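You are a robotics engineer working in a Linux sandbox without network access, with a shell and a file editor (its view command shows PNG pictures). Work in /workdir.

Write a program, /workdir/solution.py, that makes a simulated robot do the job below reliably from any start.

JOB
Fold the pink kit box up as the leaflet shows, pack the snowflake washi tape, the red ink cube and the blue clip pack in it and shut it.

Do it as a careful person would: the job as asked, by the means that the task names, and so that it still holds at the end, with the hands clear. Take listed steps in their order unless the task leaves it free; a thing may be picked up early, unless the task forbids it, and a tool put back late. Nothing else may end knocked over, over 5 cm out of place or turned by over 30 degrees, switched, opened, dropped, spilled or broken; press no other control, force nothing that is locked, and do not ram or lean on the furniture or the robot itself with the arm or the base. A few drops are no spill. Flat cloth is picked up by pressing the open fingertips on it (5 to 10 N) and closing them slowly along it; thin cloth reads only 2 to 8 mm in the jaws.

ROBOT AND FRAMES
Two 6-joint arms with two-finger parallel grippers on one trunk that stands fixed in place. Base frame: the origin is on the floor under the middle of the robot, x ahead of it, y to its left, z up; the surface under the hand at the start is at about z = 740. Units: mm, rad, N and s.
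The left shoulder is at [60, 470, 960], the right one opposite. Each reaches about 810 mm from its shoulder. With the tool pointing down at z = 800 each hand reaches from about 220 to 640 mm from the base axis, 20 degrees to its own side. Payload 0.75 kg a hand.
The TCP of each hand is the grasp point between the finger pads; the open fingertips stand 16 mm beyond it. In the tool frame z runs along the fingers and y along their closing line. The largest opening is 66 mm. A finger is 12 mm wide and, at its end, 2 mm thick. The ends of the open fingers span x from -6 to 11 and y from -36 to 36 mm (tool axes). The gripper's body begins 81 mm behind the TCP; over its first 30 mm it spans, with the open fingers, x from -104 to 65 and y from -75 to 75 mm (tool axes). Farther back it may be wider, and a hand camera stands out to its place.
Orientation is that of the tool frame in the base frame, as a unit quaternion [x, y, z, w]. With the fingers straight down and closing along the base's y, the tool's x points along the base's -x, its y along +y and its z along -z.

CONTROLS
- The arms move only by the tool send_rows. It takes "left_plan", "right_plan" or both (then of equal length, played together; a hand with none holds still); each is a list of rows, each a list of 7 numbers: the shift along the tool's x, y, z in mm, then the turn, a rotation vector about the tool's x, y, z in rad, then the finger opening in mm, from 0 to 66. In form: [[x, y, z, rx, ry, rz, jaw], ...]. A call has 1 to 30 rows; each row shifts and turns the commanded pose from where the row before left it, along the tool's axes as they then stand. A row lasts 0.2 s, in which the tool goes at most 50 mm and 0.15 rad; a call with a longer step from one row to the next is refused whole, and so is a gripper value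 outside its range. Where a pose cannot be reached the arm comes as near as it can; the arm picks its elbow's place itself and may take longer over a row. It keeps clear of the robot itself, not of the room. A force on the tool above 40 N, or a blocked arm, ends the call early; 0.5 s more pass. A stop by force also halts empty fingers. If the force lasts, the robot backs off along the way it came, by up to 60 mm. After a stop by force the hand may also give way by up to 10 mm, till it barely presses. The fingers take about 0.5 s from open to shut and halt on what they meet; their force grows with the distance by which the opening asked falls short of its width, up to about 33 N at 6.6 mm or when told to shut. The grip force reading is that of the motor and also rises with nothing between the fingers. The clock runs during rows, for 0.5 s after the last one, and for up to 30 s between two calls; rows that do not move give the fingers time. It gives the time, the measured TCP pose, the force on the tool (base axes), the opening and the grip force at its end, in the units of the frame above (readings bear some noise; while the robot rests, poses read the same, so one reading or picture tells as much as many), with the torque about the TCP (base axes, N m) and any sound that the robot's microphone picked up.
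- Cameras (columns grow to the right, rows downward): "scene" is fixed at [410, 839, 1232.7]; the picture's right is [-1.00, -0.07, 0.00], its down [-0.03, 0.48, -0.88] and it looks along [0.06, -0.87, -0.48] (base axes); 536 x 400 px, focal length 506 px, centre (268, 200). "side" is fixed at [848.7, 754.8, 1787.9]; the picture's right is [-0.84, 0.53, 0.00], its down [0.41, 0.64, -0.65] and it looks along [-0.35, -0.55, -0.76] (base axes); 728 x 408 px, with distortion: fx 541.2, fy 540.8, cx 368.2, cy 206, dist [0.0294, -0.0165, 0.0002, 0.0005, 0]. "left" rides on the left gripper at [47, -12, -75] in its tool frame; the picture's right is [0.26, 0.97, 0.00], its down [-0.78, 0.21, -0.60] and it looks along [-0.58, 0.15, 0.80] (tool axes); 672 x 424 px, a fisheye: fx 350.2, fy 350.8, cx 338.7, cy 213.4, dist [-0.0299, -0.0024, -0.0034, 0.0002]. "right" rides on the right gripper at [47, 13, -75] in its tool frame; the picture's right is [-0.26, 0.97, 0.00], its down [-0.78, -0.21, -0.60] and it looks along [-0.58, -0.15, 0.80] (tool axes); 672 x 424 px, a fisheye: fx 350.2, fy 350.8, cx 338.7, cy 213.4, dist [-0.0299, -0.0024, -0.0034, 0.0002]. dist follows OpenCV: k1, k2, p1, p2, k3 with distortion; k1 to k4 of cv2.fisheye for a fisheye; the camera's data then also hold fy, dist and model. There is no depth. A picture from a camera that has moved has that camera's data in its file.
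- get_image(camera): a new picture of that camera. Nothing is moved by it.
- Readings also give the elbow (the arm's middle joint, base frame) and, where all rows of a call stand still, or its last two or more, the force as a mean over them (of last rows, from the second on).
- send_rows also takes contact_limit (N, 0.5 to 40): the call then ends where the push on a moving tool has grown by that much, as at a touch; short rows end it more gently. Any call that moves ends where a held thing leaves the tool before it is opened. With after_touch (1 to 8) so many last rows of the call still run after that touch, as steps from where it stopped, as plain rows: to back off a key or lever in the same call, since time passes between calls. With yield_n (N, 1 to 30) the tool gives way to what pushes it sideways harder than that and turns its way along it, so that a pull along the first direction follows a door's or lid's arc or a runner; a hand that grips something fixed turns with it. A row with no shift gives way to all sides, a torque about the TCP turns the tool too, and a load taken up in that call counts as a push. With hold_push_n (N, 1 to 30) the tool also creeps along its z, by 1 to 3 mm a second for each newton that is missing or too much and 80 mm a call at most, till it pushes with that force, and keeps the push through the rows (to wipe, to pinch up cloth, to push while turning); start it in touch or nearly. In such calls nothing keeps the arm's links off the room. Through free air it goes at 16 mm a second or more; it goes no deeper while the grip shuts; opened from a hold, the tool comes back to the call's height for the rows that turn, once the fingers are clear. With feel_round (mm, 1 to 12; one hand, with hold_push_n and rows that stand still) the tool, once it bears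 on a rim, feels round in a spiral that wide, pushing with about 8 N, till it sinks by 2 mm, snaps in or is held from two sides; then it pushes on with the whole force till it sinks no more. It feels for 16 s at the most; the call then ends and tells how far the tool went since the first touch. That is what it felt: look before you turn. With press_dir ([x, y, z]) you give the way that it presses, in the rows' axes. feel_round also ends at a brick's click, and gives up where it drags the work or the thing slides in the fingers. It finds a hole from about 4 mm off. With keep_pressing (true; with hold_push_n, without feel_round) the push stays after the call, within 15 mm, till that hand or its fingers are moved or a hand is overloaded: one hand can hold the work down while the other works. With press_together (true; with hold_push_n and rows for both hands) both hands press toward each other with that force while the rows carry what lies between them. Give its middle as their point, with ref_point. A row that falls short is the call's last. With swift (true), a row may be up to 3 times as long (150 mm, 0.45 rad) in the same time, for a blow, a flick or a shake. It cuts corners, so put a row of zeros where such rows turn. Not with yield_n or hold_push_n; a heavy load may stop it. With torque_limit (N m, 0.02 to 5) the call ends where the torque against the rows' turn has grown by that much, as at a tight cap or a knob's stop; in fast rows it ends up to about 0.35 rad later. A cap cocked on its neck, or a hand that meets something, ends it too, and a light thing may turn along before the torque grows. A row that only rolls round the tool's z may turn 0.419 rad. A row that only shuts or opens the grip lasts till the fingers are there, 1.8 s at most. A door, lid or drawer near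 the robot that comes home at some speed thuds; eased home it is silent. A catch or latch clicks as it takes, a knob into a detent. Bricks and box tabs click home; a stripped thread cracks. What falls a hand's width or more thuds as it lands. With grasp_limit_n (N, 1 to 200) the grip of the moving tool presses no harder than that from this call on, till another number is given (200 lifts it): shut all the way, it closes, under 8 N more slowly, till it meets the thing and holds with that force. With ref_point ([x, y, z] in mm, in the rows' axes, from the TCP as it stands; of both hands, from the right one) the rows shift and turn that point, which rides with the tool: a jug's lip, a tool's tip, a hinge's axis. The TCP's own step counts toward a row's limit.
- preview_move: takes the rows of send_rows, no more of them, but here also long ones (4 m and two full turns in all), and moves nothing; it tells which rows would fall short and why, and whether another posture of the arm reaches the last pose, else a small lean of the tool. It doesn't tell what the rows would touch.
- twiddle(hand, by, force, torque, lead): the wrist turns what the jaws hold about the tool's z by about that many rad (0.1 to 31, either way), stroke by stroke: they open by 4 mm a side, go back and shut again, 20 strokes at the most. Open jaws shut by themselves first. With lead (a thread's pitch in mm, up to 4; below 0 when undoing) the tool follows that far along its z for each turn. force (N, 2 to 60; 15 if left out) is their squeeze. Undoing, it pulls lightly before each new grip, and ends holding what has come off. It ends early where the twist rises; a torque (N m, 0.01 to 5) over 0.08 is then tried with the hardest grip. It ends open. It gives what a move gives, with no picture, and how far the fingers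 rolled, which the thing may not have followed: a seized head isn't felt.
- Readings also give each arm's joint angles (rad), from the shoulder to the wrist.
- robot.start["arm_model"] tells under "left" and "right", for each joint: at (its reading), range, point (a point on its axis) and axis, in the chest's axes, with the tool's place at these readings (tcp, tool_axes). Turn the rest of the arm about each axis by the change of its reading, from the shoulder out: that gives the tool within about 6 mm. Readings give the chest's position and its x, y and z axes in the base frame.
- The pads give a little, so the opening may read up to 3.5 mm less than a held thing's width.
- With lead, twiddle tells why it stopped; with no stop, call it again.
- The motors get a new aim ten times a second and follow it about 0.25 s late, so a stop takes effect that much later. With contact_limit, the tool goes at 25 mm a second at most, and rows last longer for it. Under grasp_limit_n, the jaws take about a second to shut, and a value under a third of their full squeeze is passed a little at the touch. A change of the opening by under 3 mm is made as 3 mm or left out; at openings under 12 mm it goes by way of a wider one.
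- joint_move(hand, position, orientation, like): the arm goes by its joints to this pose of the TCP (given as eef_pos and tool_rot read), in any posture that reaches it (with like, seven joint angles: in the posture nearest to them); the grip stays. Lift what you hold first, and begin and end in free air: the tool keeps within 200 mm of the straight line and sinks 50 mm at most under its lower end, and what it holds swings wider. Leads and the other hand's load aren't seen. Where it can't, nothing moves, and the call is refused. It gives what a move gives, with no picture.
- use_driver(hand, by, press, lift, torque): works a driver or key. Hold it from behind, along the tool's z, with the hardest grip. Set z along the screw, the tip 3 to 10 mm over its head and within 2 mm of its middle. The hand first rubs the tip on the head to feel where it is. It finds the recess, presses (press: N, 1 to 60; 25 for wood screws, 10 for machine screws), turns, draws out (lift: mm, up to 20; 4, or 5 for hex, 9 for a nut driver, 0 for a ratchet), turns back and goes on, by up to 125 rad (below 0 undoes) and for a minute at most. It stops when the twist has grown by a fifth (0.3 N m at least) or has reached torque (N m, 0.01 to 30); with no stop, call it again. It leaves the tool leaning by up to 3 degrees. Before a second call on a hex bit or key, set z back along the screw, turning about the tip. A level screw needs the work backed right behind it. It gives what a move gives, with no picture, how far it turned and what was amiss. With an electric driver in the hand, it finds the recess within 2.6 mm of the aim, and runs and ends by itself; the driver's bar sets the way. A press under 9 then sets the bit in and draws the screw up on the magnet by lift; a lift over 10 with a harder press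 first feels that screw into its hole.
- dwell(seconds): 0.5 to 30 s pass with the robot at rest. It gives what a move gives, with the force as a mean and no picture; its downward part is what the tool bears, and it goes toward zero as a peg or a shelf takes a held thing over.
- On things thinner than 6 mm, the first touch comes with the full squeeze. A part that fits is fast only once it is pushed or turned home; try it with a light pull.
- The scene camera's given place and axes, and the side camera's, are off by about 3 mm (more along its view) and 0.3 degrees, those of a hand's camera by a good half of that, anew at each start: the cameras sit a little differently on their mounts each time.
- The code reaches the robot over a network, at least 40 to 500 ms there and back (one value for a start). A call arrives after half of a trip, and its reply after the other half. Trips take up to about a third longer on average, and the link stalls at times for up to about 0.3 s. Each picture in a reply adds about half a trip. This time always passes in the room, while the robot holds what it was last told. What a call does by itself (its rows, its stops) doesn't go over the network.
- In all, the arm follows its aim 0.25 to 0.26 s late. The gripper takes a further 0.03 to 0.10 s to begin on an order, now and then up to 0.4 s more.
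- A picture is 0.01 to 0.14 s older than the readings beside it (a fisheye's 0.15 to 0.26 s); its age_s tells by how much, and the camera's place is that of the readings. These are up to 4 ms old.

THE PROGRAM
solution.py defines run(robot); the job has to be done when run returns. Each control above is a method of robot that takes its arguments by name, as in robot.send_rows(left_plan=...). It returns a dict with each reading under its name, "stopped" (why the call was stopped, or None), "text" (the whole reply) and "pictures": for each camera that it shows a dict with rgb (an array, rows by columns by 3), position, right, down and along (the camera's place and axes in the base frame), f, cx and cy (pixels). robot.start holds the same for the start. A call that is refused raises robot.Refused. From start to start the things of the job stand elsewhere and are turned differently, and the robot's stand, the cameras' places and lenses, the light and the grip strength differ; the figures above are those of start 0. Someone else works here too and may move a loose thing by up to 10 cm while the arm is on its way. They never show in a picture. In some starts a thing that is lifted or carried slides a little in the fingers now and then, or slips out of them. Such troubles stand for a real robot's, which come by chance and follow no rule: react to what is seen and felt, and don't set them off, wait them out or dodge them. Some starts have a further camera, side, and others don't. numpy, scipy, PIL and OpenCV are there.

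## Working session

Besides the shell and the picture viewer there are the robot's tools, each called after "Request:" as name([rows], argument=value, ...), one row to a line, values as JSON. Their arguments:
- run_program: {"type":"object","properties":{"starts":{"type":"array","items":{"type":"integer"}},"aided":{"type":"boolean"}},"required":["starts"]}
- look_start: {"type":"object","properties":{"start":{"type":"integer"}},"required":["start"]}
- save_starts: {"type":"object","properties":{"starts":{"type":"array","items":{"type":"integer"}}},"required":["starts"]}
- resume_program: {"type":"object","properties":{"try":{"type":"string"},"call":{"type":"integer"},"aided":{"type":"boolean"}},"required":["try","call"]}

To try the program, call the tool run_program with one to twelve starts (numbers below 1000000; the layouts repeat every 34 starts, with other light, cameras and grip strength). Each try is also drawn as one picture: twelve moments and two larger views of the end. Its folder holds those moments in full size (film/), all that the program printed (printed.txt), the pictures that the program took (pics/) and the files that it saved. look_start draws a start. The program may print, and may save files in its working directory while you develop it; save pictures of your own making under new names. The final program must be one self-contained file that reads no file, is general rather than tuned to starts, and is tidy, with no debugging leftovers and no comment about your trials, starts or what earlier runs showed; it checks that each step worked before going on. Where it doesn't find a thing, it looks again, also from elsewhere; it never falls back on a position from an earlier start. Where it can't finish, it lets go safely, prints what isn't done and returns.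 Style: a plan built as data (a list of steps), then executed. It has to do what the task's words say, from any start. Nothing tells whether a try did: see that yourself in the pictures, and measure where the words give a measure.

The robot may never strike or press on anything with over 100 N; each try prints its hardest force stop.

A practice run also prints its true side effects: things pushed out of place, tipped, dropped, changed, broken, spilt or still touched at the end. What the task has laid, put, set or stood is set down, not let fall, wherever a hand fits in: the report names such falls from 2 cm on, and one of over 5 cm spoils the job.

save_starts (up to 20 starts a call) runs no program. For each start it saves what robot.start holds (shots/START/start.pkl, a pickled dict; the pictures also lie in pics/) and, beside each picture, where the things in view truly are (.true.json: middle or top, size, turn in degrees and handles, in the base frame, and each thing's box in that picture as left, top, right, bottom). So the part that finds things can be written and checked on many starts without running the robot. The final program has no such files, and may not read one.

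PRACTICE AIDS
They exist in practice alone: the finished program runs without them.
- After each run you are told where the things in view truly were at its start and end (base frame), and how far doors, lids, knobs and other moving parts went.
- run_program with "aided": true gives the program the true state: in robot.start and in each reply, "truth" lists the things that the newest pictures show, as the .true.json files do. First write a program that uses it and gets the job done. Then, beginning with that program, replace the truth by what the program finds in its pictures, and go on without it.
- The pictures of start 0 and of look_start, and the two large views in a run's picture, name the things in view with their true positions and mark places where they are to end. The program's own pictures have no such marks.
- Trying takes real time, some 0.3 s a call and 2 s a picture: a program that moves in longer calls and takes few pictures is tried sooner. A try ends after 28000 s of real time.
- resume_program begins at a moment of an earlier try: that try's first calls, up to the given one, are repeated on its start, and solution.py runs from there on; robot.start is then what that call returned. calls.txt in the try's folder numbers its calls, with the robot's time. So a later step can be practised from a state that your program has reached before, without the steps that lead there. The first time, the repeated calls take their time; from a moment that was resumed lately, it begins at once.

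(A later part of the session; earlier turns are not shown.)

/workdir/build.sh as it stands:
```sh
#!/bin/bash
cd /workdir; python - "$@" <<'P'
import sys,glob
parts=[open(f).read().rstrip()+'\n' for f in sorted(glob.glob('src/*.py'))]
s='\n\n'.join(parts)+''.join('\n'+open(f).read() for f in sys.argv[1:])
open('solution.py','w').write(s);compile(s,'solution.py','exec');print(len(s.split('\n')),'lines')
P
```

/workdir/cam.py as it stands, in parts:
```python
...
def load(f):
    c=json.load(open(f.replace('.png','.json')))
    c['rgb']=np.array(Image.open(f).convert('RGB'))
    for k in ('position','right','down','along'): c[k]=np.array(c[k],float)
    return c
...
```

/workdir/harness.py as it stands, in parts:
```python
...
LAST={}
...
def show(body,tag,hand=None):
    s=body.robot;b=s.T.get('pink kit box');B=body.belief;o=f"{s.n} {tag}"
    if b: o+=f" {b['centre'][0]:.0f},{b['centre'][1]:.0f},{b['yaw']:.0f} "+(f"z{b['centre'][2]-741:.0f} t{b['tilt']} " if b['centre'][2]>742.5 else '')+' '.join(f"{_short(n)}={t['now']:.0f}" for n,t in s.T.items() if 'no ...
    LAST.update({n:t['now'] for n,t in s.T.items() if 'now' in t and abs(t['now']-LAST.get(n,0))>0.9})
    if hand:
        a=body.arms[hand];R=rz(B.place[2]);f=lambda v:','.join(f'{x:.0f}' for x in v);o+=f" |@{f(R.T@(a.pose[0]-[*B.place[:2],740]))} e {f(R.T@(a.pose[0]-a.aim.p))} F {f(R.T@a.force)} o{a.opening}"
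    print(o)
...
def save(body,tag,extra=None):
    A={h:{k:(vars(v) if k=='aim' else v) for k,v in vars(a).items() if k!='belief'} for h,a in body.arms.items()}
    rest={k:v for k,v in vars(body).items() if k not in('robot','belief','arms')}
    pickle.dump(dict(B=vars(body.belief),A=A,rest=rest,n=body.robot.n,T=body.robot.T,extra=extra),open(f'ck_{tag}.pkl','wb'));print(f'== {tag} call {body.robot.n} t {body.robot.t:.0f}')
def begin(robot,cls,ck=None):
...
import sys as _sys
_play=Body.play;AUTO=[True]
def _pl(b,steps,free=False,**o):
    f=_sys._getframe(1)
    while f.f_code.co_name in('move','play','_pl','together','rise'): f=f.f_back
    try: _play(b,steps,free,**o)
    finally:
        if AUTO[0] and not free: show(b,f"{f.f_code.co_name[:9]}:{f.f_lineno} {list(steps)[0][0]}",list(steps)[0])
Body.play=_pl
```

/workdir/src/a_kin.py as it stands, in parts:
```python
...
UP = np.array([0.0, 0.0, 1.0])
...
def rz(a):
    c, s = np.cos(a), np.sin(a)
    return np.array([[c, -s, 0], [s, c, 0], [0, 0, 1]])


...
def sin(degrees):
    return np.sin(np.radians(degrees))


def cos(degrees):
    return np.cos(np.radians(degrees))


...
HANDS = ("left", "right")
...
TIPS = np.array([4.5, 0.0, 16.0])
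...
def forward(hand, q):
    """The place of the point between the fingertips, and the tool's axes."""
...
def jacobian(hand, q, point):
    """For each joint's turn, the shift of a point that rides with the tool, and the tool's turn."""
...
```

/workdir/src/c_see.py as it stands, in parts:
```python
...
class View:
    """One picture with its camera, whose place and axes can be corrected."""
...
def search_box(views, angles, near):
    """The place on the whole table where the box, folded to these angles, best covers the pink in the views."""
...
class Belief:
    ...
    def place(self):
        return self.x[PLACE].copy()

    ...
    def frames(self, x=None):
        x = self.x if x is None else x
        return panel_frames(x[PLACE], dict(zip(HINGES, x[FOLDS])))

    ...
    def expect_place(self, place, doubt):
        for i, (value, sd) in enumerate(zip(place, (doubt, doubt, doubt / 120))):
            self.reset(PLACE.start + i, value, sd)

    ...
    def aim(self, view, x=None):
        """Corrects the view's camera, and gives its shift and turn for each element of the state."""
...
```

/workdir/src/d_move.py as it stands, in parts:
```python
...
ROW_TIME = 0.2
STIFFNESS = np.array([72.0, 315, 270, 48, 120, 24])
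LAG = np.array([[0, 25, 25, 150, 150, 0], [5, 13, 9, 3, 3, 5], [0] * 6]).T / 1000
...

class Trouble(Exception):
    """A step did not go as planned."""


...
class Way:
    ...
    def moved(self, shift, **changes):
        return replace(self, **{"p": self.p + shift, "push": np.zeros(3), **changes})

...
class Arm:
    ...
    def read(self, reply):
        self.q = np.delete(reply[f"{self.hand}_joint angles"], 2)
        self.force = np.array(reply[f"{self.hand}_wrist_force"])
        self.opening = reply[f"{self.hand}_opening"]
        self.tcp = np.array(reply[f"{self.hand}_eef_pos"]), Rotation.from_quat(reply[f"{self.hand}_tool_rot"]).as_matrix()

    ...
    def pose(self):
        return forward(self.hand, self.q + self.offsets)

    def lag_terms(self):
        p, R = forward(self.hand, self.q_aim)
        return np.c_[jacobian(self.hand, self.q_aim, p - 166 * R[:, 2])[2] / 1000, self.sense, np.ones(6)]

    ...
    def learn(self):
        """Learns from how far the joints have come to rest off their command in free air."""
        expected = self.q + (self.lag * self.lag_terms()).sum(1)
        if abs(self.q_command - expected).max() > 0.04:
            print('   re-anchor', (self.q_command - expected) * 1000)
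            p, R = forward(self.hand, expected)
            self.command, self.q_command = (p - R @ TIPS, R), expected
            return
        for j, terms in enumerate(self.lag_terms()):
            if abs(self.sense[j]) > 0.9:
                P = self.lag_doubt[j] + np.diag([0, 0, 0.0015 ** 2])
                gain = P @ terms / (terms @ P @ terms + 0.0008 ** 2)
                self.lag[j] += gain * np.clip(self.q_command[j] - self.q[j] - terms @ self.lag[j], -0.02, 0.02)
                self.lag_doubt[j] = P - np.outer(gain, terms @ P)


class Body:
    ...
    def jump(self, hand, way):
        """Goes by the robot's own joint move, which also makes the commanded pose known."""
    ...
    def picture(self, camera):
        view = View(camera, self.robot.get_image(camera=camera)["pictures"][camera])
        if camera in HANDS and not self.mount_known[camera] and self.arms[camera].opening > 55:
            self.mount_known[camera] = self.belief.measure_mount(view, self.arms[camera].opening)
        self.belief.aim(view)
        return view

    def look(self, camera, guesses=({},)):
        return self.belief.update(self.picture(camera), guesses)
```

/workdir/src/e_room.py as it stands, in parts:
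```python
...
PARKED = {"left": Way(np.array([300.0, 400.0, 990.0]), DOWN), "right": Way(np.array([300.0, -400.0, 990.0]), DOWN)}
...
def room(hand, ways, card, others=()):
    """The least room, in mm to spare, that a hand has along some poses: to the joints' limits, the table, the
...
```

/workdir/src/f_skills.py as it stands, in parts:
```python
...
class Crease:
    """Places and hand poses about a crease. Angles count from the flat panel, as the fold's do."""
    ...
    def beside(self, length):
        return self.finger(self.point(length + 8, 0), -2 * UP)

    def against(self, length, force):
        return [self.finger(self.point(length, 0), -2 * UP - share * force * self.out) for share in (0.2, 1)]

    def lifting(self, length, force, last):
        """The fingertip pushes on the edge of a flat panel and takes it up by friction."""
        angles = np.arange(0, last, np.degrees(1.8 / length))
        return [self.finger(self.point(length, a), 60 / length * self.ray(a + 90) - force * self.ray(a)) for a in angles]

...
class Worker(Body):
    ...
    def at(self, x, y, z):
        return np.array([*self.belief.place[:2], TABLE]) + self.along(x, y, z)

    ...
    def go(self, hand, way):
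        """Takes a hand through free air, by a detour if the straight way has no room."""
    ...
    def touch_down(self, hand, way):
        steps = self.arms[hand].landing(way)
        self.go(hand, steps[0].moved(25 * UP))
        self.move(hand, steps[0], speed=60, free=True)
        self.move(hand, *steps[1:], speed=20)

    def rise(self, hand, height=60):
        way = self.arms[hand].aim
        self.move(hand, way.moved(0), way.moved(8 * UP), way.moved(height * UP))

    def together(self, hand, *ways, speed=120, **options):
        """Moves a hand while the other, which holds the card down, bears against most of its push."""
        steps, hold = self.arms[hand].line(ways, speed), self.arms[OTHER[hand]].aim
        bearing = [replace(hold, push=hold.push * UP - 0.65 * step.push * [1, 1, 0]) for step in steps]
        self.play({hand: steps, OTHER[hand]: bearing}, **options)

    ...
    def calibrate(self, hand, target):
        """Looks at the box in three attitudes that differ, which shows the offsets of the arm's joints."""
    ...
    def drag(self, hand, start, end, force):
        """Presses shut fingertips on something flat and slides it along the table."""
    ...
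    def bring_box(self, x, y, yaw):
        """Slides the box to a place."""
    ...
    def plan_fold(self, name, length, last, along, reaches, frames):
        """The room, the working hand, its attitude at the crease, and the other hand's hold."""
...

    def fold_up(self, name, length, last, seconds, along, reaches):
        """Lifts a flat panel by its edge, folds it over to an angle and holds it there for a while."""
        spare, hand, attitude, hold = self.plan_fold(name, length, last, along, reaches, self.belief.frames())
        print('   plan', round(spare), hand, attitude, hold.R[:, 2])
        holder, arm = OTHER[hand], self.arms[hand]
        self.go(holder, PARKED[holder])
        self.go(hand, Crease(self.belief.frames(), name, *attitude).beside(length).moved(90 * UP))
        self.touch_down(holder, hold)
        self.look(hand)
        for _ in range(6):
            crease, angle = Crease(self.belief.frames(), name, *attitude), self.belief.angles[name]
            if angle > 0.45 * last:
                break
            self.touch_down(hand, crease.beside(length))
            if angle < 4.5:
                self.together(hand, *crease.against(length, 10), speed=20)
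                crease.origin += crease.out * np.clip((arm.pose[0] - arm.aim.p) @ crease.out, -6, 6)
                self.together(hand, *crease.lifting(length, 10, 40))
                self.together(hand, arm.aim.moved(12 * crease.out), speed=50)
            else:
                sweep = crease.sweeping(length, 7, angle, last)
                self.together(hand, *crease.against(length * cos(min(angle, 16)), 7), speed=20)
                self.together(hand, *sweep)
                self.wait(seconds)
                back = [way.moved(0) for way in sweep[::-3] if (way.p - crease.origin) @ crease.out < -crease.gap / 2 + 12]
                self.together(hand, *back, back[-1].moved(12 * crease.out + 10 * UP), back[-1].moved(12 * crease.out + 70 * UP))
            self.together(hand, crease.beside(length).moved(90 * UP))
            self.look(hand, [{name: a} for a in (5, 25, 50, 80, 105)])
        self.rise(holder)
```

```bash
cd /workdir; cat > t15.py <<'E'
from off import *
np.set_printoptions(precision=1)
C=[]
for f in sorted(glob.glob('runs/*/joints.pkl')):
    last={}
    for row in pickle.load(open(f,'rb')):
        n,h,qc,q,s,F,Tq,push=row[:8];p,R=forward(h,q)
        if h in last and np.any(push) and np.linalg.norm(F)>3:
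            g=jacobian(h,q,p-166*R[:,2])[2]/1000;Jt=jacobian(h,q,p-R@TIPS)
            tau=-(Jt[:3].T@F/1000+Jt[3:].T@np.array(Tq))
            C.append(((qc-q)*1000,(q-last[h])*1000,g,tau,s))
        last[h]=q
L,DQ,G,TAU,S=map(np.array,zip(*C));print(len(L))
A=[0,48,36,40,40,0]
for j in range(6):
    k=(abs(DQ[:,j])>2.5)&(np.sign(DQ[:,j])==np.sign(S[:,j]))&(abs(S[:,j])>.9);s=np.sign(DQ[k,j]);best=[]
    for K in np.geomspace(8,600,60):
        for c in np.arange(0,.8,.05):
            st=A[j]*G[k,j]+TAU[k,j]/K*1000;r=L[k,j]-st-s*c*abs(st);b=np.median(r*s);best.append((np.mean(np.minimum(abs(r-b*s),15)),K,c,b))
    print(j,k.sum(),'back-driven',(s*(A[j]*G[k,j]+TAU[k,j]/min(best)[1]*1000)<0).sum(),np.array(min(best))*[1,1,100,1],'c=0:',np.array(min(b for b in best if b[2]==0)))
j=0;k=(abs(DQ[:,j])>2.5)&(abs(TAU[:,j])>2)
print(' '.join(f"{t:.1f}:{l:.0f}{'+' if d*t>0 else '-'}" for t,l,d in sorted(zip(abs(TAU[k,j]),L[k,j]*np.sign(TAU[k,j]),DQ[k,j]*np.sign(TAU[k,j])))[::3]))
E
python t15.py
```

```text
397
0 88 back-driven 11 [ 4.1 89.5 15.   3.3] c=0: [ 4.2 77.3  0.   3.2]
1 95 back-driven 25 [  4.2 231.7  15.    4.9] c=0: [  4.4 231.7   0.    7.5]
2 117 back-driven 26 [  5.2 249.3   0.    1.6] c=0: [  5.2 249.3   0.    1.6]
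3 106 back-driven 57 [ 5.3 62.1 10.   0.6] c=0: [ 5.3 57.7  0.   1.6]
4 102 back-driven 81 [  5.  129.    0.    1.3] c=0: [  5.  129.    0.    1.3]
5 99 back-driven 33 [ 5.8 32.1 45.   1.1] c=0: [ 5.8 22.3  0.   1.1]
2.0:28+ 2.2:27+ 2.4:33+ 2.5:33+ 2.8:32+ 2.9:36+ 3.3:48+ 3.6:60+ 4.1:65+ 5.6:78+ 5.8:81+ 6.2:83+
```

```bash
cd /workdir
python - <<'E'
s=open('src/d_move.py').read()
a=s.index('STIFFNESS =');b=s.index('class Trouble')
s=s[:a]+'''STIFFNESS = np.array([75.0, 270, 260, 52, 120, 24])
# How far each joint rests behind its command: by its load, by friction, by friction that grows with the load, and else.
LAG = np.array([[0, 48, 36, 50, 50, 0], [4.5, 2.5, 3, 2, 2.5, 4.5], [0, 22, 17, 15, 15, 0], [0] * 6]).T / 1000
LAG_DOUBT = np.array([[0, 15, 20, 60, 60, 0], [2, 2, 2, 1.5, 1.5, 2], [0, 8, 8, 0, 0, 0], [2] * 6]).T / 1000


'''+s[b:]
s=s.replace('''        return np.c_[jacobian(self.hand, self.q_aim, p - 166 * R[:, 2])[2] / 1000, self.sense, np.ones(6)]''','''        load = jacobian(self.hand, self.q_aim, p - 166 * R[:, 2])[2] / 1000
        return np.c_[load, self.sense, self.sense * abs(load), np.ones(6)]''')
s=s.replace('''                P = self.lag_doubt[j] + np.diag([0, 0, 0.0015 ** 2])
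                gain = P @ terms / (terms @ P @ terms + 0.0008 ** 2)
                self.lag[j] += gain * np.clip(self.q_command[j] - self.q[j] - terms @ self.lag[j], -0.02, 0.02)
''','''                P, miss = self.lag_doubt[j] + np.diag([0, 0, 0, 0.001 ** 2]), self.q_command[j] - expected[j]
                gain = P @ terms / (terms @ P @ terms + 0.002 ** 2 + (miss / 4) ** 2)
                self.lag[j] += gain * miss
''')
open('src/d_move.py','w').write(s)
s=open('src/f_skills.py').read()
s=s.replace("way.moved(8 * UP), way.moved(height * UP))","way.moved(8 * UP), way.moved(height * UP - 3 * UP), way.moved(height * UP), free=True)")
s=s.replace("*crease.against(length, 10), speed=20)","*crease.against(length, FORCES[_]), speed=20)").replace("crease.lifting(length, 10, 40)","crease.lifting(length, FORCES[_], 40)")
open('src/f_skills.py','w').write(s)
E
cat > x3.py <<'E'
FORCES=[10,15,6,10,15,6]
def truth_board(b):
    g=b.robot.T['goods board'];c=np.array([*g['centre'][:2],748.]);R=rz(np.radians(g['yaw']))
    p=min([c+R@[s*45,0,0] for s in(1,-1)],key=lambda p:p[1]);top=c[1]+60*abs(R[1,0])+120*abs(R[1,1])
    b.drag('right',p,p+[0,-200-top,0],15)
def run(robot):
    b=begin(robot,Worker);B=b.belief;AUTO[0]=False
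    B.expect_place(search_box([View(c,robot.start['pictures'][c]) for c in b.fixed_cameras],B.angles,np.array([400,180.]))[1],8)
    for h in('right','left'): b.jump(h,PARKED[h])
    b.calibrate('right',b.at(0,-50,0));truth_board(b);b.go('right',PARKED['right'])
    b.calibrate('left',b.at(0,0,0))
    b.bring_box(435,60,0);save(b,'s1')
    for h in HANDS: print(b.arms[h].lag.T*1000)
    AUTO[0]=True
    b.fold_up('left side',47.3,140,8,0,(90,110,125));save(b,'a')
E
./build.sh harness.py x3.py
```

```text
1054 lines
```

Request:
run_program(starts=[29], aided=true)

```text
start 29: the program ran to its end; ended at 190 s after 93 calls; force stops 0; side effects: kb board was pushed out of place; picture: runs/029_start29/film.png
truly, at the start (base frame, mm): pink kit box middle [396.0, 140.0, 741.0], turned -16.0 degrees; snowflake washi tape middle [475.0, -236.0, 757.0], turned -97.0 degrees; pink kit box inside top [396.0, 142.0, 743.0], turned -16.0 degrees; red ink cube middle [400.0, -213.0, 757.0], turned 71.0 degrees; blue clip pack middle [336.0, -166.0, 757.0], turned 57.0 degrees; goods board middle [403.0, -205.0, 744.0], turned 63.0 degrees; pink kit box front wall middle [371.0, 53.0, 741.0], turned to -0.0 degrees (shut 90.0, open 0.0); pink kit box left front ear middle [275.0, 78.0, 741.0], turned to -0.0 degrees (shut 90.0, open 0.0); pink kit box wall top middle [364.0, 27.0, 741.0], turned to -0.0 degrees (shut 90.0, open 0.0); pink kit box inner wall middle [357.0, 2.0, 741.0], turned to 0.0 degrees (shut 90.0, open 0.0); pink kit box left side middle [299.0, 167.0, 741.0], turned to -0.0 degrees (shut 90.0, open 0.0); pink kit box right front ear middle [467.0, 24.0, 741.0], turned to -0.0 degrees (shut 90.0, open 0.0); pink kit box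 back wall middle [420.0, 227.0, 741.0], turned to -0.0 degrees (shut 90.0, open 0.0); pink kit box right side middle [492.0, 113.0, 741.0], turned to -0.0 degrees (shut 90.0, open 0.0); pink kit box left back ear middle [324.0, 254.0, 741.0], turned to 0.0 degrees (shut 90.0, open 0.0); pink kit box right back ear middle [516.0, 200.0, 741.0], turned to 0.0 degrees (shut 90.0, open 0.0)
truly, at the end (base frame, mm): pink kit box middle [421.0, 53.0, 742.0], turned -2.0 degrees; snowflake washi tape middle [474.0, -326.0, 757.0], turned -93.0 degrees; pink kit box inside top [422.0, 55.0, 743.0], turned -2.0 degrees; red ink cube middle [398.0, -304.0, 757.0], turned 75.0 degrees; blue clip pack middle [331.0, -263.0, 757.0], turned 61.0 degrees; pink kit box right side middle [522.0, 50.0, 742.0], turned to 0.1 degrees (shut 90.0, open 0.0); pink kit box left side middle [321.0, 57.0, 742.0], turned to 0.1 degrees (shut 90.0, open 0.0); pink kit box back wall middle [425.0, 144.0, 742.0], turned to -0.0 degrees (shut 90.0, open 0.0); pink kit box right back ear middle [524.0, 140.0, 742.0], turned to 0.1 degrees (shut 90.0, open 0.0); pink kit box front wall middle [418.0, -37.0, 742.0], turned to 0.0 degrees (shut 90.0, open 0.0); pink kit box right front ear middle [518.0, -42.0, 742.0], turned to 0.0 degrees (shut 90.0, open 0.0); pink kit box left back ear middle [325.0, 147.0, 742.0], turned to 0.1 degrees (shut 90.0, open 0.0); pink kit box left front ear middle [318.0, -35.0, 742.0], turned to 0.0 degrees (shut 90.0, open 0.0); pink kit box wall top middle [417.0, -64.0, 742.0], turned to 0.0 degrees (shut 90.0, open 0.0); pink kit box inner wall middle [417.0, -90.0, 742.0], turned to -0.0 degrees (shut 90.0, open 0.0); pink kit box lid middle [427.0, 229.0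, 742.0], turned to 0.0 degrees (shut 90.0, open 0.0)
truly, parts that move: pink kit box front wall turns from 90 (shut) to 0 (open) degrees: -0 at the start, -0 to -0 on the way, 0 at the end; pink kit box left front ear turns from 90 (shut) to 0 (open) degrees: -0 at the start, -0 to -0 on the way, 0 at the end; pink kit box wall top turns from 90 (shut) to 0 (open) degrees: -0 at the start, -0 to -0 on the way, 0 at the end; pink kit box inner wall turns from 90 (shut) to 0 (open) degrees: 0 at the start, 0 to 0 on the way, -0 at the end; pink kit box left side turns from 90 (shut) to 0 (open) degrees: -0 at the start, -0 to 0.3 on the way, 0.1 at the end; pink kit box right front ear turns from 90 (shut) to 0 (open) degrees: -0 at the start, -0 to -0 on the way, 0 at the end; pink kit box back wall turns from 90 (shut) to 0 (open) degrees: -0 at the start, -0 to -0 on the way, -0 at the end; pink kit box right side turns from 90 (shut) to 0 (open) degrees: -0 at the start, -0 to 0.1 on the way, 0.1 at the end
  0.8   3.5  -0.8]]
   plan 11 right (0, 1, 76, 40, -25) [-0.3 -0.6 -0.7]
43 touch_dow:830 l 423,55,-3  |@35,0,5 e 2,0,-1 F 2,-2,24 o0.0
   look 44 right ok (161, 162) [421.5  57.6  -2.4] 
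47 touch_dow:830 r 423,55,-3  |@-113,1,8 e 0,1,1 F 0,-2,7 o39.8
48 fold_up:951 r 423,55,-3  |@-103,0,8 e 1,0,1 F -11,-2,-0 o41.3
49 fold_up:953 r 423,55,-3  |@-59,-21,30 e 35,-21,-7 F -0,-0,-1 o40.1
50 fold_up:954 r 423,55,-3  |@-106,0,37 e -1,0,-1 F 2,4,-2 o40.1
51 fold_up:962 r 423,55,-3  |@-111,-1,96 e 0,-1,-1 F -0,0,-2 o40.1
   look 52 right ok (160, 170) [421.3  57.7  -2.4] 
55 touch_dow:830 r 423,55,-3  |@-113,1,8 e -0,1,1 F 1,2,6 o39.6
56 fold_up:951 r 423,55,-3  |@-103,-0,8 e 2,-0,1 F -17,-1,2 o42.2
57 fold_up:953 r 421,55,-2  |@-41,-31,28 e 52,-31,-9 F -0,-0,-2 o40.1
58 fold_up:954 r 421,55,-2  |@-107,0,36 e -1,0,-1 F 1,3,-1 o40.1
59 fold_up:962 r 421,55,-2  |@-111,-1,97 e -0,-1,1 F -0,-1,-1 o40.1
   look 60 right ok (161, 167) [421.1  57.8  -2.4] 
63 touch_dow:830 r 421,55,-2  |@-114,1,7 e -1,1,1 F -0,-1,7 o39.8
64 fold_up:951 r 421,55,-2  |@-105,1,8 e 0,1,1 F -7,-2,1 o40.8
65 fold_up:953 r 421,55,-2  |@-73,-10,34 e 21,-10,-3 F 1,1,-2 o40.1
66 fold_up:954 r 421,55,-2  |@-108,1,38 e -1,1,1 F 2,3,-2 o40.1
67 fold_up:962 r 421,55,-2  |@-112,0,96 e 1,0,-1 F 0,1,-2 o40.1
   look 68 right ok (159, 165) [421.   57.9  -2.4] 
71 touch_dow:830 r 421,55,-2  |@-113,1,8 e 0,1,1 F 0,1,7 o39.8
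72 fold_up:951 r 421,55,-2  |@-103,0,8 e 2,0,1 F -11,-2,0 o41.3
73 fold_up:953 r 421,55,-2  |@-56,-21,31 e 38,-21,-6 F -1,-0,-2 o40.1
74 fold_up:954 r 421,55,-2  |@-106,-0,37 e -0,-0,0 F 3,5,-2 o40.1
75 fold_up:962 r 421,55,-2  |@-111,1,97 e 0,1,1 F -1,0,-2 o40.1
   look 76 right ok (162, 165) [421.   57.9  -2.4] 
79 touch_dow:830 r 421,55,-2  |@-113,1,8 e -0,1,1 F -0,-0,8 o39.8
80 fold_up:951 r 421,55,-2  |@-103,1,9 e 2,1,2 F -15,-1,-0 o42.0
81 fold_up:953 r 420,55,-2  |@-41,-32,26 e 52,-32,-11 F -0,-0,-2 o40.1
82 fold_up:954 r 420,55,-2  |@-105,0,36 e -0,0,-1 F 1,3,-1 o40.1
83 fold_up:962 r 420,55,-2  |@-110,-0,95 e 0,-0,-2 F 1,0,-2 o40.1
   look 84 right ok (159, 169) [421.   57.9  -2.4] 
87 touch_dow:830 r 420,55,-2  |@-113,-0,8 e -0,-0,1 F 2,0,6 o39.6
88 fold_up:951 r 420,55,-2  |@-104,0,8 e 1,0,1 F -8,-1,2 o41.0
89 fold_up:953 r 420,55,-2  |@-72,-12,34 e 23,-12,-3 F -1,1,-1 o40.1
90 fold_up:954 r 420,55,-2  |@-108,-1,35 e -1,-1,-2 F 2,4,-2 o40.1
91 fold_up:962 r 420,55,-2  |@-111,-2,96 e 1,-2,-1 F 1,0,-2 o40.1
   look 92 right ok (160, 165) [421.   57.9  -2.4] 
== a call 93 t 190
```

```bash
cd /workdir; grep "== s1" runs/029_start29/printed.txt; cat > x4.py <<'E'
def run(robot):
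    b=begin(robot,Worker,'/workdir/runs/029_start29/ck_s1.pkl');B=b.belief;T=b.robot.T
    AUTO[0]=False;name='left side';L=47.3
    spare,hand,att,hold=b.plan_fold(name,L,140,0,(90,110,125),B.frames());arm=b.arms[hand]
    b.go('left',PARKED['left']);b.go(hand,Crease(B.frames(),name,*att).beside(L).moved(90*UP));b.touch_down('left',replace(hold,push=-30*UP));b.look(hand)
    save(b,'h',att)
    def st(): 
        R=rz(B.place[2]);p,Q=arm.pose;tip=min((p+Q@[x,y*arm.opening/2,0] for x in(-5,5) for y in(-1,1)),key=lambda v:v[2]);F=R.T@arm.force;t=R.T@(tip-[*B.place[:2],740])
        return f"h{L*sin(T[name]['now']):.1f} z{t[2]:.1f} ({t[0]:.1f},{t[1]:.0f}) F{F[0]:.0f},{F[1]:.0f},{F[2]:.0f}"
    for tilt,pitch,force in((att[4],76,10),(att[4],88,10),(att[4],62,10),(0,76,10)):
        c=Crease(B.frames(),name,*att[:2],pitch,40,tilt)
        if room(hand,[c.beside(L)],np.zeros((0,3)),[hold])<-8: print('no room',tilt,pitch);continue
        b.go(hand,c.beside(L).moved(40*UP));b.touch_down(hand,c.beside(L));o=[st()]
        b.together(hand,*c.against(L,force),speed=20);o.append(st())
        c.origin+=c.out*np.clip((arm.pose[0]-arm.aim.p)@c.out,-6,6)
        for i,w in enumerate(c.lifting(L,force,30)):
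            b.together(hand,w);o.append(st())
            if i in(1,4): b.picture(hand)
            if T[name]['now']>11 or (arm.pose[0]-arm.aim.p)@c.out<-10: break
        print(tilt,pitch,force,' | '.join(o))
        b.together(hand,arm.aim.moved(12*c.out),speed=50)
E
./build.sh harness.py x4.py
```

```text
== s1 call 38 t 85
1060 lines
```

Request:
resume_program(try="029_start29", call=38, aided=true)

```text
start 29: the program ran to its end; ended at 155 s after 54 calls; force stops 0; side effects: kb board was pushed out of place; kit box is still touched; picture: runs/030_start29/film.png
truly, at the start (base frame, mm): pink kit box middle [396.0, 140.0, 741.0], turned -16.0 degrees; snowflake washi tape middle [475.0, -236.0, 757.0], turned -97.0 degrees; pink kit box inside top [396.0, 142.0, 743.0], turned -16.0 degrees; red ink cube middle [400.0, -213.0, 757.0], turned 71.0 degrees; blue clip pack middle [336.0, -166.0, 757.0], turned 57.0 degrees; goods board middle [403.0, -205.0, 744.0], turned 63.0 degrees; pink kit box front wall middle [371.0, 53.0, 741.0], turned to -0.0 degrees (shut 90.0, open 0.0); pink kit box left front ear middle [275.0, 78.0, 741.0], turned to -0.0 degrees (shut 90.0, open 0.0); pink kit box wall top middle [364.0, 27.0, 741.0], turned to -0.0 degrees (shut 90.0, open 0.0); pink kit box inner wall middle [357.0, 2.0, 741.0], turned to 0.0 degrees (shut 90.0, open 0.0); pink kit box left side middle [299.0, 167.0, 741.0], turned to -0.0 degrees (shut 90.0, open 0.0); pink kit box right front ear middle [467.0, 24.0, 741.0], turned to -0.0 degrees (shut 90.0, open 0.0); pink kit box back wall middle [420.0, 227.0, 741.0], turned to -0.0 degrees (shut 90.0, open 0.0); pink kit box right side middle [492.0, 113.0, 741.0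], turned to -0.0 degrees (shut 90.0, open 0.0); pink kit box left back ear middle [324.0, 254.0, 741.0], turned to 0.0 degrees (shut 90.0, open 0.0); pink kit box right back ear middle [516.0, 200.0, 741.0], turned to 0.0 degrees (shut 90.0, open 0.0)
truly, at the end (base frame, mm): pink kit box middle [423.0, 55.0, 741.0], turned -3.0 degrees; snowflake washi tape middle [474.0, -326.0, 757.0], turned -93.0 degrees; pink kit box inside top [423.0, 57.0, 743.0], turned -3.0 degrees; red ink cube middle [398.0, -304.0, 757.0], turned 75.0 degrees; blue clip pack middle [331.0, -263.0, 757.0], turned 61.0 degrees; pink kit box left side middle [322.0, 60.0, 742.0], turned to 0.1 degrees (shut 90.0, open 0.0); pink kit box right side middle [523.0, 51.0, 742.0], turned to 0.0 degrees (shut 90.0, open 0.0); pink kit box left back ear middle [327.0, 149.0, 742.0], turned to 0.1 degrees (shut 90.0, open 0.0); pink kit box back wall middle [427.0, 145.0, 741.0], turned to 0.0 degrees (shut 90.0, open 0.0); pink kit box left front ear middle [319.0, -33.0, 742.0], turned to 0.0 degrees (shut 90.0, open 0.0); pink kit box right back ear middle [526.0, 140.0, 742.0], turned to 0.0 degrees (shut 90.0, open 0.0); pink kit box front wall middle [419.0, -35.0, 742.0], turned to 0.0 degrees (shut 90.0, open 0.0); pink kit box right front ear middle [518.0, -42.0, 742.0], turned to 0.0 degrees (shut 90.0, open 0.0); pink kit box wall top middle [417.0, -62.0, 742.0], turned to 0.0 degrees (shut 90.0, open 0.0); pink kit box inner wall middle [416.0, -88.0, 742.0], turned to -0.0 degrees (shut 90.0, open 0.0); pink kit box lid middle [430.0, 230.0, 742.0], turned to -0.0 degrees (shut 90.0, open 0.0)
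truly, parts that move: pink kit box front wall turns from 90 (shut) to 0 (open) degrees: -0 at the start, -0 to -0 on the way, 0 at the end; pink kit box left front ear turns from 90 (shut) to 0 (open) degrees: -0 at the start, -0 to -0 on the way, 0 at the end; pink kit box wall top turns from 90 (shut) to 0 (open) degrees: -0 at the start, -0 to -0 on the way, 0 at the end; pink kit box inner wall turns from 90 (shut) to 0 (open) degrees: 0 at the start, 0 to 0 on the way, -0 at the end; pink kit box left side turns from 90 (shut) to 0 (open) degrees: -0 at the start, -0 to 12.1 on the way, 0.1 at the end; pink kit box right front ear turns from 90 (shut) to 0 (open) degrees: -0 at the start, -0 to -0 on the way, 0 at the end; pink kit box back wall turns from 90 (shut) to 0 (open) degrees: -0 at the start, -0 to -0 on the way, 0 at the end; pink kit box right side turns from 90 (shut) to 0 (open) degrees: -0 at the start, -0 to -0 on the way, 0 at the end
   look 44 right ok (160, 160) [421.4  57.6  -2.4] 
== h call 44 t 99
-25 76 10 h0.0 z1.1 (-131.5,-3) F0,-0,9 | h0.2 z1.1 (-123.4,-4) F-11,-2,1 | h0.1 z1.0 (-122.7,-5) F-12,-1,-1 | h0.2 z1.0 (-122.8,-4) F-10,3,-3 | h0.5 z2.4 (-122.4,-4) F-10,3,-3 | h3.5 z4.7 (-122.5,-4) F-10,3,-3 | h4.5 z5.7 (-122.6,-4) F-9,4,-3 | h5.7 z7.3 (-122.6,-3) F-10,4,-3 | h7.4 z9.3 (-122.6,-3) F-9,3,-3 | h8.7 z9.6 (-122.5,-4) F-9,4,-3 | h9.9 z10.6 (-121.6,-4) F-9,4,-4
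-25 88 10 h-0.0 z2.2 (-130.4,-3) F0,1,5 | h-0.0 z2.1 (-122.7,-4) F-10,1,2 | h0.7 z2.8 (-123.6,-4) F-12,-2,1 | h0.7 z2.6 (-123.7,-4) F-10,3,-2 | h1.1 z2.5 (-123.9,-4) F-10,2,-2 | h2.1 z4.6 (-122.7,-4) F-8,5,-3 | h1.9 z4.0 (-123.6,-7) F-10,0,-1 | h1.9 z5.3 (-123.7,-7) F-10,-0,-2 | h0.9 z11.2 (-72.2,-26) F0,-0,-2
no room -25 62
0 76 10 h0.9 z1.1 (-131.3,5) F0,-3,8 | h0.8 z0.7 (-123.4,4) F-12,-6,4 | h1.7 z1.5 (-123.3,4) F-12,-4,1 | h1.6 z0.9 (-123.4,4) F-9,3,-3 | h1.6 z1.5 (-123.4,4) F-10,5,-3 | h2.4 z3.6 (-123.2,5) F-9,7,-3 | h3.9 z4.5 (-123.2,5) F-9,6,-3 | h4.7 z5.1 (-123.2,4) F-9,5,-2 | h6.3 z6.3 (-123.0,5) F-9,4,-3 | h9.3 z9.7 (-123.1,5) F-9,2,-2
```

```bash
cd /workdir
python - <<'E'
s=open('src/f_skills.py').read()
s=s.replace("crease.against(length, FORCES[_])","crease.against(length, 10)")
s=s.replace('''                self.together(hand, *crease.lifting(length, FORCES[_], 40))
''','''                self.inch(hand, crease, crease.lifting(length, 10, 36))
''')
s=s.replace('''                self.together(hand, *sweep)
''','''                slow = sum((way.p + way.lever - crease.origin) @ crease.out > length * cos(32) for way in sweep)
                self.inch(hand, crease, sweep[:slow])
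                self.together(hand, *sweep[slow:])
''')
s=s.replace('''    def fold_up(''','''    def inch(self, hand, crease, ways):
        """Takes a panel's edge up in short steps with rests; tells whether the finger has stayed on it."""
        arm = self.arms[hand]
        for way in ways:
            self.together(hand, way)
            if (arm.pose[0] - arm.aim.p) @ crease.out < -9:
                return False
        return True

    def fold_up(''')
open('src/f_skills.py','w').write(s)
s=open('harness.py').read()
s=s.replace("if AUTO[0] and not free: show(","if AUTO[0] and not free and f.f_code.co_name=='inch':\n            a=b.arms[list(steps)[0]];T=b.robot.T;n=max((n for n in T if 'now' in T[n]),key=lambda n:abs(T[n]['now']-LAST.get(n,0)));print(f\"{T[n]['now']:.0f}/{a.pose[0][2]-740:.0f}\",end=' ')\n        elif AUTO[0] and not free and f.f_code.co_name not in QUIET: show(").replace("AUTO=[True]","AUTO=[True];QUIET={'touch_down','drag'}")
open('harness.py','w').write(s)
E
cat > x4.py <<'E'
def run(robot):
    b=begin(robot,Worker,'/workdir/runs/029_start29/ck_s1.pkl');B=b.belief;T=b.robot.T
    b.fold_up('left side',47.3,142,8,0,(90,110,125));save(b,'a')
    b.bring_box(355,60,5);save(b,'s2')
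    b.fold_up('right side',47.3,142,8,0,(90,110,125));save(b,'b')
E
./build.sh harness.py x4.py
```

```text
1057 lines
```

Request:
resume_program(try="029_start29", call=38, aided=true)

```text
start 29: the program ran to its end; ended at 375 s after 209 calls; force stops 0; side effects: kb board was pushed out of place; picture: runs/031_start29/film.png
truly, at the start (base frame, mm): pink kit box middle [396.0, 140.0, 741.0], turned -16.0 degrees; snowflake washi tape middle [475.0, -236.0, 757.0], turned -97.0 degrees; pink kit box inside top [396.0, 142.0, 743.0], turned -16.0 degrees; red ink cube middle [400.0, -213.0, 757.0], turned 71.0 degrees; blue clip pack middle [336.0, -166.0, 757.0], turned 57.0 degrees; goods board middle [403.0, -205.0, 744.0], turned 63.0 degrees; pink kit box front wall middle [371.0, 53.0, 741.0], turned to -0.0 degrees (shut 90.0, open 0.0); pink kit box left front ear middle [275.0, 78.0, 741.0], turned to -0.0 degrees (shut 90.0, open 0.0); pink kit box wall top middle [364.0, 27.0, 741.0], turned to -0.0 degrees (shut 90.0, open 0.0); pink kit box inner wall middle [357.0, 2.0, 741.0], turned to 0.0 degrees (shut 90.0, open 0.0); pink kit box left side middle [299.0, 167.0, 741.0], turned to -0.0 degrees (shut 90.0, open 0.0); pink kit box right front ear middle [467.0, 24.0, 741.0], turned to -0.0 degrees (shut 90.0, open 0.0); pink kit box back wall middle [420.0, 227.0, 741.0], turned to -0.0 degrees (shut 90.0, open 0.0); pink kit box right side middle [492.0, 113.0, 741.0], turned to -0.0 degrees (shut 90.0, open 0.0); pink kit box left back ear middle [324.0, 254.0, 741.0], turned to 0.0 degrees (shut 90.0, open 0.0); pink kit box right back ear middle [516.0, 200.0, 741.0], turned to 0.0 degrees (shut 90.0, open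 0.0)
truly, at the end (base frame, mm): pink kit box middle [361.0, 58.0, 742.0], turned 9.0 degrees; snowflake washi tape middle [474.0, -326.0, 757.0], turned -93.0 degrees; pink kit box inside top [361.0, 59.0, 743.0], turned 9.0 degrees; red ink cube middle [398.0, -304.0, 757.0], turned 75.0 degrees; blue clip pack middle [331.0, -263.0, 757.0], turned 61.0 degrees; pink kit box left side middle [262.0, 43.0, 742.0], turned to 0.0 degrees (shut 90.0, open 0.0); pink kit box right side middle [441.0, 70.0, 765.0], turned to 79.5 degrees (shut 90.0, open 0.0); pink kit box right back ear middle [428.0, 158.0, 764.0], turned to -0.9 degrees (shut 90.0, open 0.0); pink kit box left back ear middle [249.0, 132.0, 742.0], turned to 0.1 degrees (shut 90.0, open 0.0); pink kit box left front ear middle [276.0, -49.0, 742.0], turned to 0.0 degrees (shut 90.0, open 0.0); pink kit box back wall middle [348.0, 147.0, 742.0], turned to 0.0 degrees (shut 90.0, open 0.0); pink kit box front wall middle [375.0, -32.0, 742.0], turned to 0.0 degrees (shut 90.0, open 0.0); pink kit box right front ear middle [455.0, -22.0, 765.0], turned to -0.9 degrees (shut 90.0, open 0.0); pink kit box wall top middle [379.0, -58.0, 742.0], turned to 0.0 degrees (shut 90.0, open 0.0); pink kit box inner wall middle [383.0, -84.0, 742.0], turned to -0.0 degrees (shut 90.0, open 0.0); pink kit box left lid wing middle [247.0, 221.0, 742.0], turned to 0.0 degrees (shut 90.0, open 0.0)
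truly, parts that move: pink kit box front wall turns from 90 (shut) to 0 (open) degrees: -0 at the start, -0 to -0 on the way, 0 at the end; pink kit box left front ear turns from 90 (shut) to 0 (open) degrees: -0 at the start, -0 to -0 on the way, 0 at the end; pink kit box wall top turns from 90 (shut) to 0 (open) degrees: -0 at the start, -0 to -0 on the way, 0 at the end; pink kit box inner wall turns from 90 (shut) to 0 (open) degrees: 0 at the start, 0 to 0 on the way, -0 at the end; pink kit box left side turns from 90 (shut) to 0 (open) degrees: -0 at the start, -0 to 11.6 on the way, 0 at the end; pink kit box right front ear turns from 90 (shut) to 0 (open) degrees: -0 at the start, -0.9 to -0 on the way, -0.9 at the end; pink kit box back wall turns from 90 (shut) to 0 (open) degrees: -0 at the start, -0 to -0 on the way, 0 at the end; pink kit box right side turns from 90 (shut) to 0 (open) degrees: -0 at the start, -0 to 134.7 on the way, 79.5 at the end
4] 
101 fold_up:960 r 423,55,-2  |@-103,0,9 e 2,0,2 F -11,-1,1 o41.3
1/9 1/9 1/10 2/10 3/11 4/13 7/14 8/15 10/16 0/21 112 fold_up:963 r 422,55,-2  |@-115,-0,22 e -2,-0,-1 F 2,4,-2 o40.1
113 fold_up:973 r 422,55,-2  |@-113,0,96 e -1,0,-1 F -0,-0,-2 o40.1
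   look 114 right ok (161, 163) [421.7  57.9  -2.4] 
118 fold_up:960 r 422,55,-2  |@-103,0,9 e 2,0,2 F -11,-2,2 o41.3
0/9 0/9 0/9 1/9 2/11 4/12 6/13 7/15 10/16 0/22 129 fold_up:963 r 423,55,-2  |@-115,-0,21 e -2,-0,-2 F 2,4,-1 o40.1
130 fold_up:973 r 423,55,-2  |@-112,1,95 e -2,1,-2 F -0,1,-2 o40.1
   look 131 right ok (159, 165) [421.7  57.9  -2.4] 
135 fold_up:960 r 422,55,-2  |@-104,1,8 e 1,1,1 F -11,-2,2 o41.3
0/8 0/8 0/9 2/10 4/13 6/13 7/14 9/16 9/16 0/22 146 fold_up:963 r 422,55,-2  |@-115,0,21 e -2,0,-2 F 2,4,-2 o40.1
147 fold_up:973 r 422,55,-2  |@-114,1,96 e -2,1,-1 F -1,0,-2 o40.1
   look 148 right ok (163, 165) [421.7  57.9  -2.3] 
== a call 149 t 227
   look 156 scene ok (193, 197) [362.9  61.2   6.9] 
   look 158 left ok (200, 200) [360.9  59.7   7. ] 
== s2 call 158 t 248
   plan 12 left (0, -1, 76, 40, 25) [ 0.2  0.4 -0.9]
   look 164 left ok (120, 125) [360.7  59.3   7. ] 
168 fold_up:960 l 364,56,7  |@105,0,9 e 0,0,2 F 10,2,5 o40.6
0/9 0/9 0/9 2/11 5/13 6/14 7/15 9/17 10/18 12/19 14/21 14/21 0/21 182 fold_up:963 l 363,57,7  |@113,2,28 e -1,2,-0 F -3,3,1 o39.6
183 fold_up:973 l 363,57,7  |@113,1,95 e -0,1,-1 F -0,0,-2 o39.6
   look 184 left ok (124, 134) [360.5  59.3   7.1] 
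188 fold_up:960 l 363,57,7  |@104,-0,10 e -1,-0,3 F 10,-1,4 o40.8
0/9 1/10 1/10 5/13 6/14 7/15 8/15 10/18 10/17 12/19 15/20 0/21 201 fold_up:963 l 363,57,8  |@113,2,25 e 1,2,-1 F -3,3,1 o39.6
202 fold_up:973 l 363,57,8  |@114,1,95 e 2,1,-2 F 0,-0,-1 o39.6
   look 203 left ok (125, 134) [360.3  59.3   7.1] 
207 fold_up:960 l 363,57,8  |@104,-1,9 e -1,-1,3 F 7,3,4 o40.6
0/10 1/10 2/11 4/12 5/13 7/15 8/15 11/19 13/20 14/20 16/22 17/23 18/25 3/22 222 fold_up:963 l 362,57,8 rs=3 |@111,1,29 e 0,1,-0 F -3,3,1 o39.6
223 fold_up:973 l 362,57,8  |@111,0,96 e -1,0,-1 F 0,-1,-2 o39.6
   look 224 left ok (119, 128) [360.2  59.3   7.2] 
228 fold_up:966 l 362,57,8  |@103,-1,9 e -2,-1,2 F 6,2,3 o40.3
0/9 0/9 5/11 6/11 8/14 9/15 12/17 14/19 15/19 19/23 20/24 22/25 22/25 242 fold_up:969 l 361,58,8 rs=135 |@34,-2,34 e 3,-2,3 F 4,-1,2 o39.8
244 fold_up:972 l 361,58,8 rs=80 |@73,-1,114 e 0,-1,1 F 0,-0,-1 o39.6
245 fold_up:973 l 361,58,8  |@114,1,98 e 1,1,1 F -4,3,0 o39.6
   look 246 left ok (88, 120) [360.1  59.2   7.2] 
== b call 247 t 375
```

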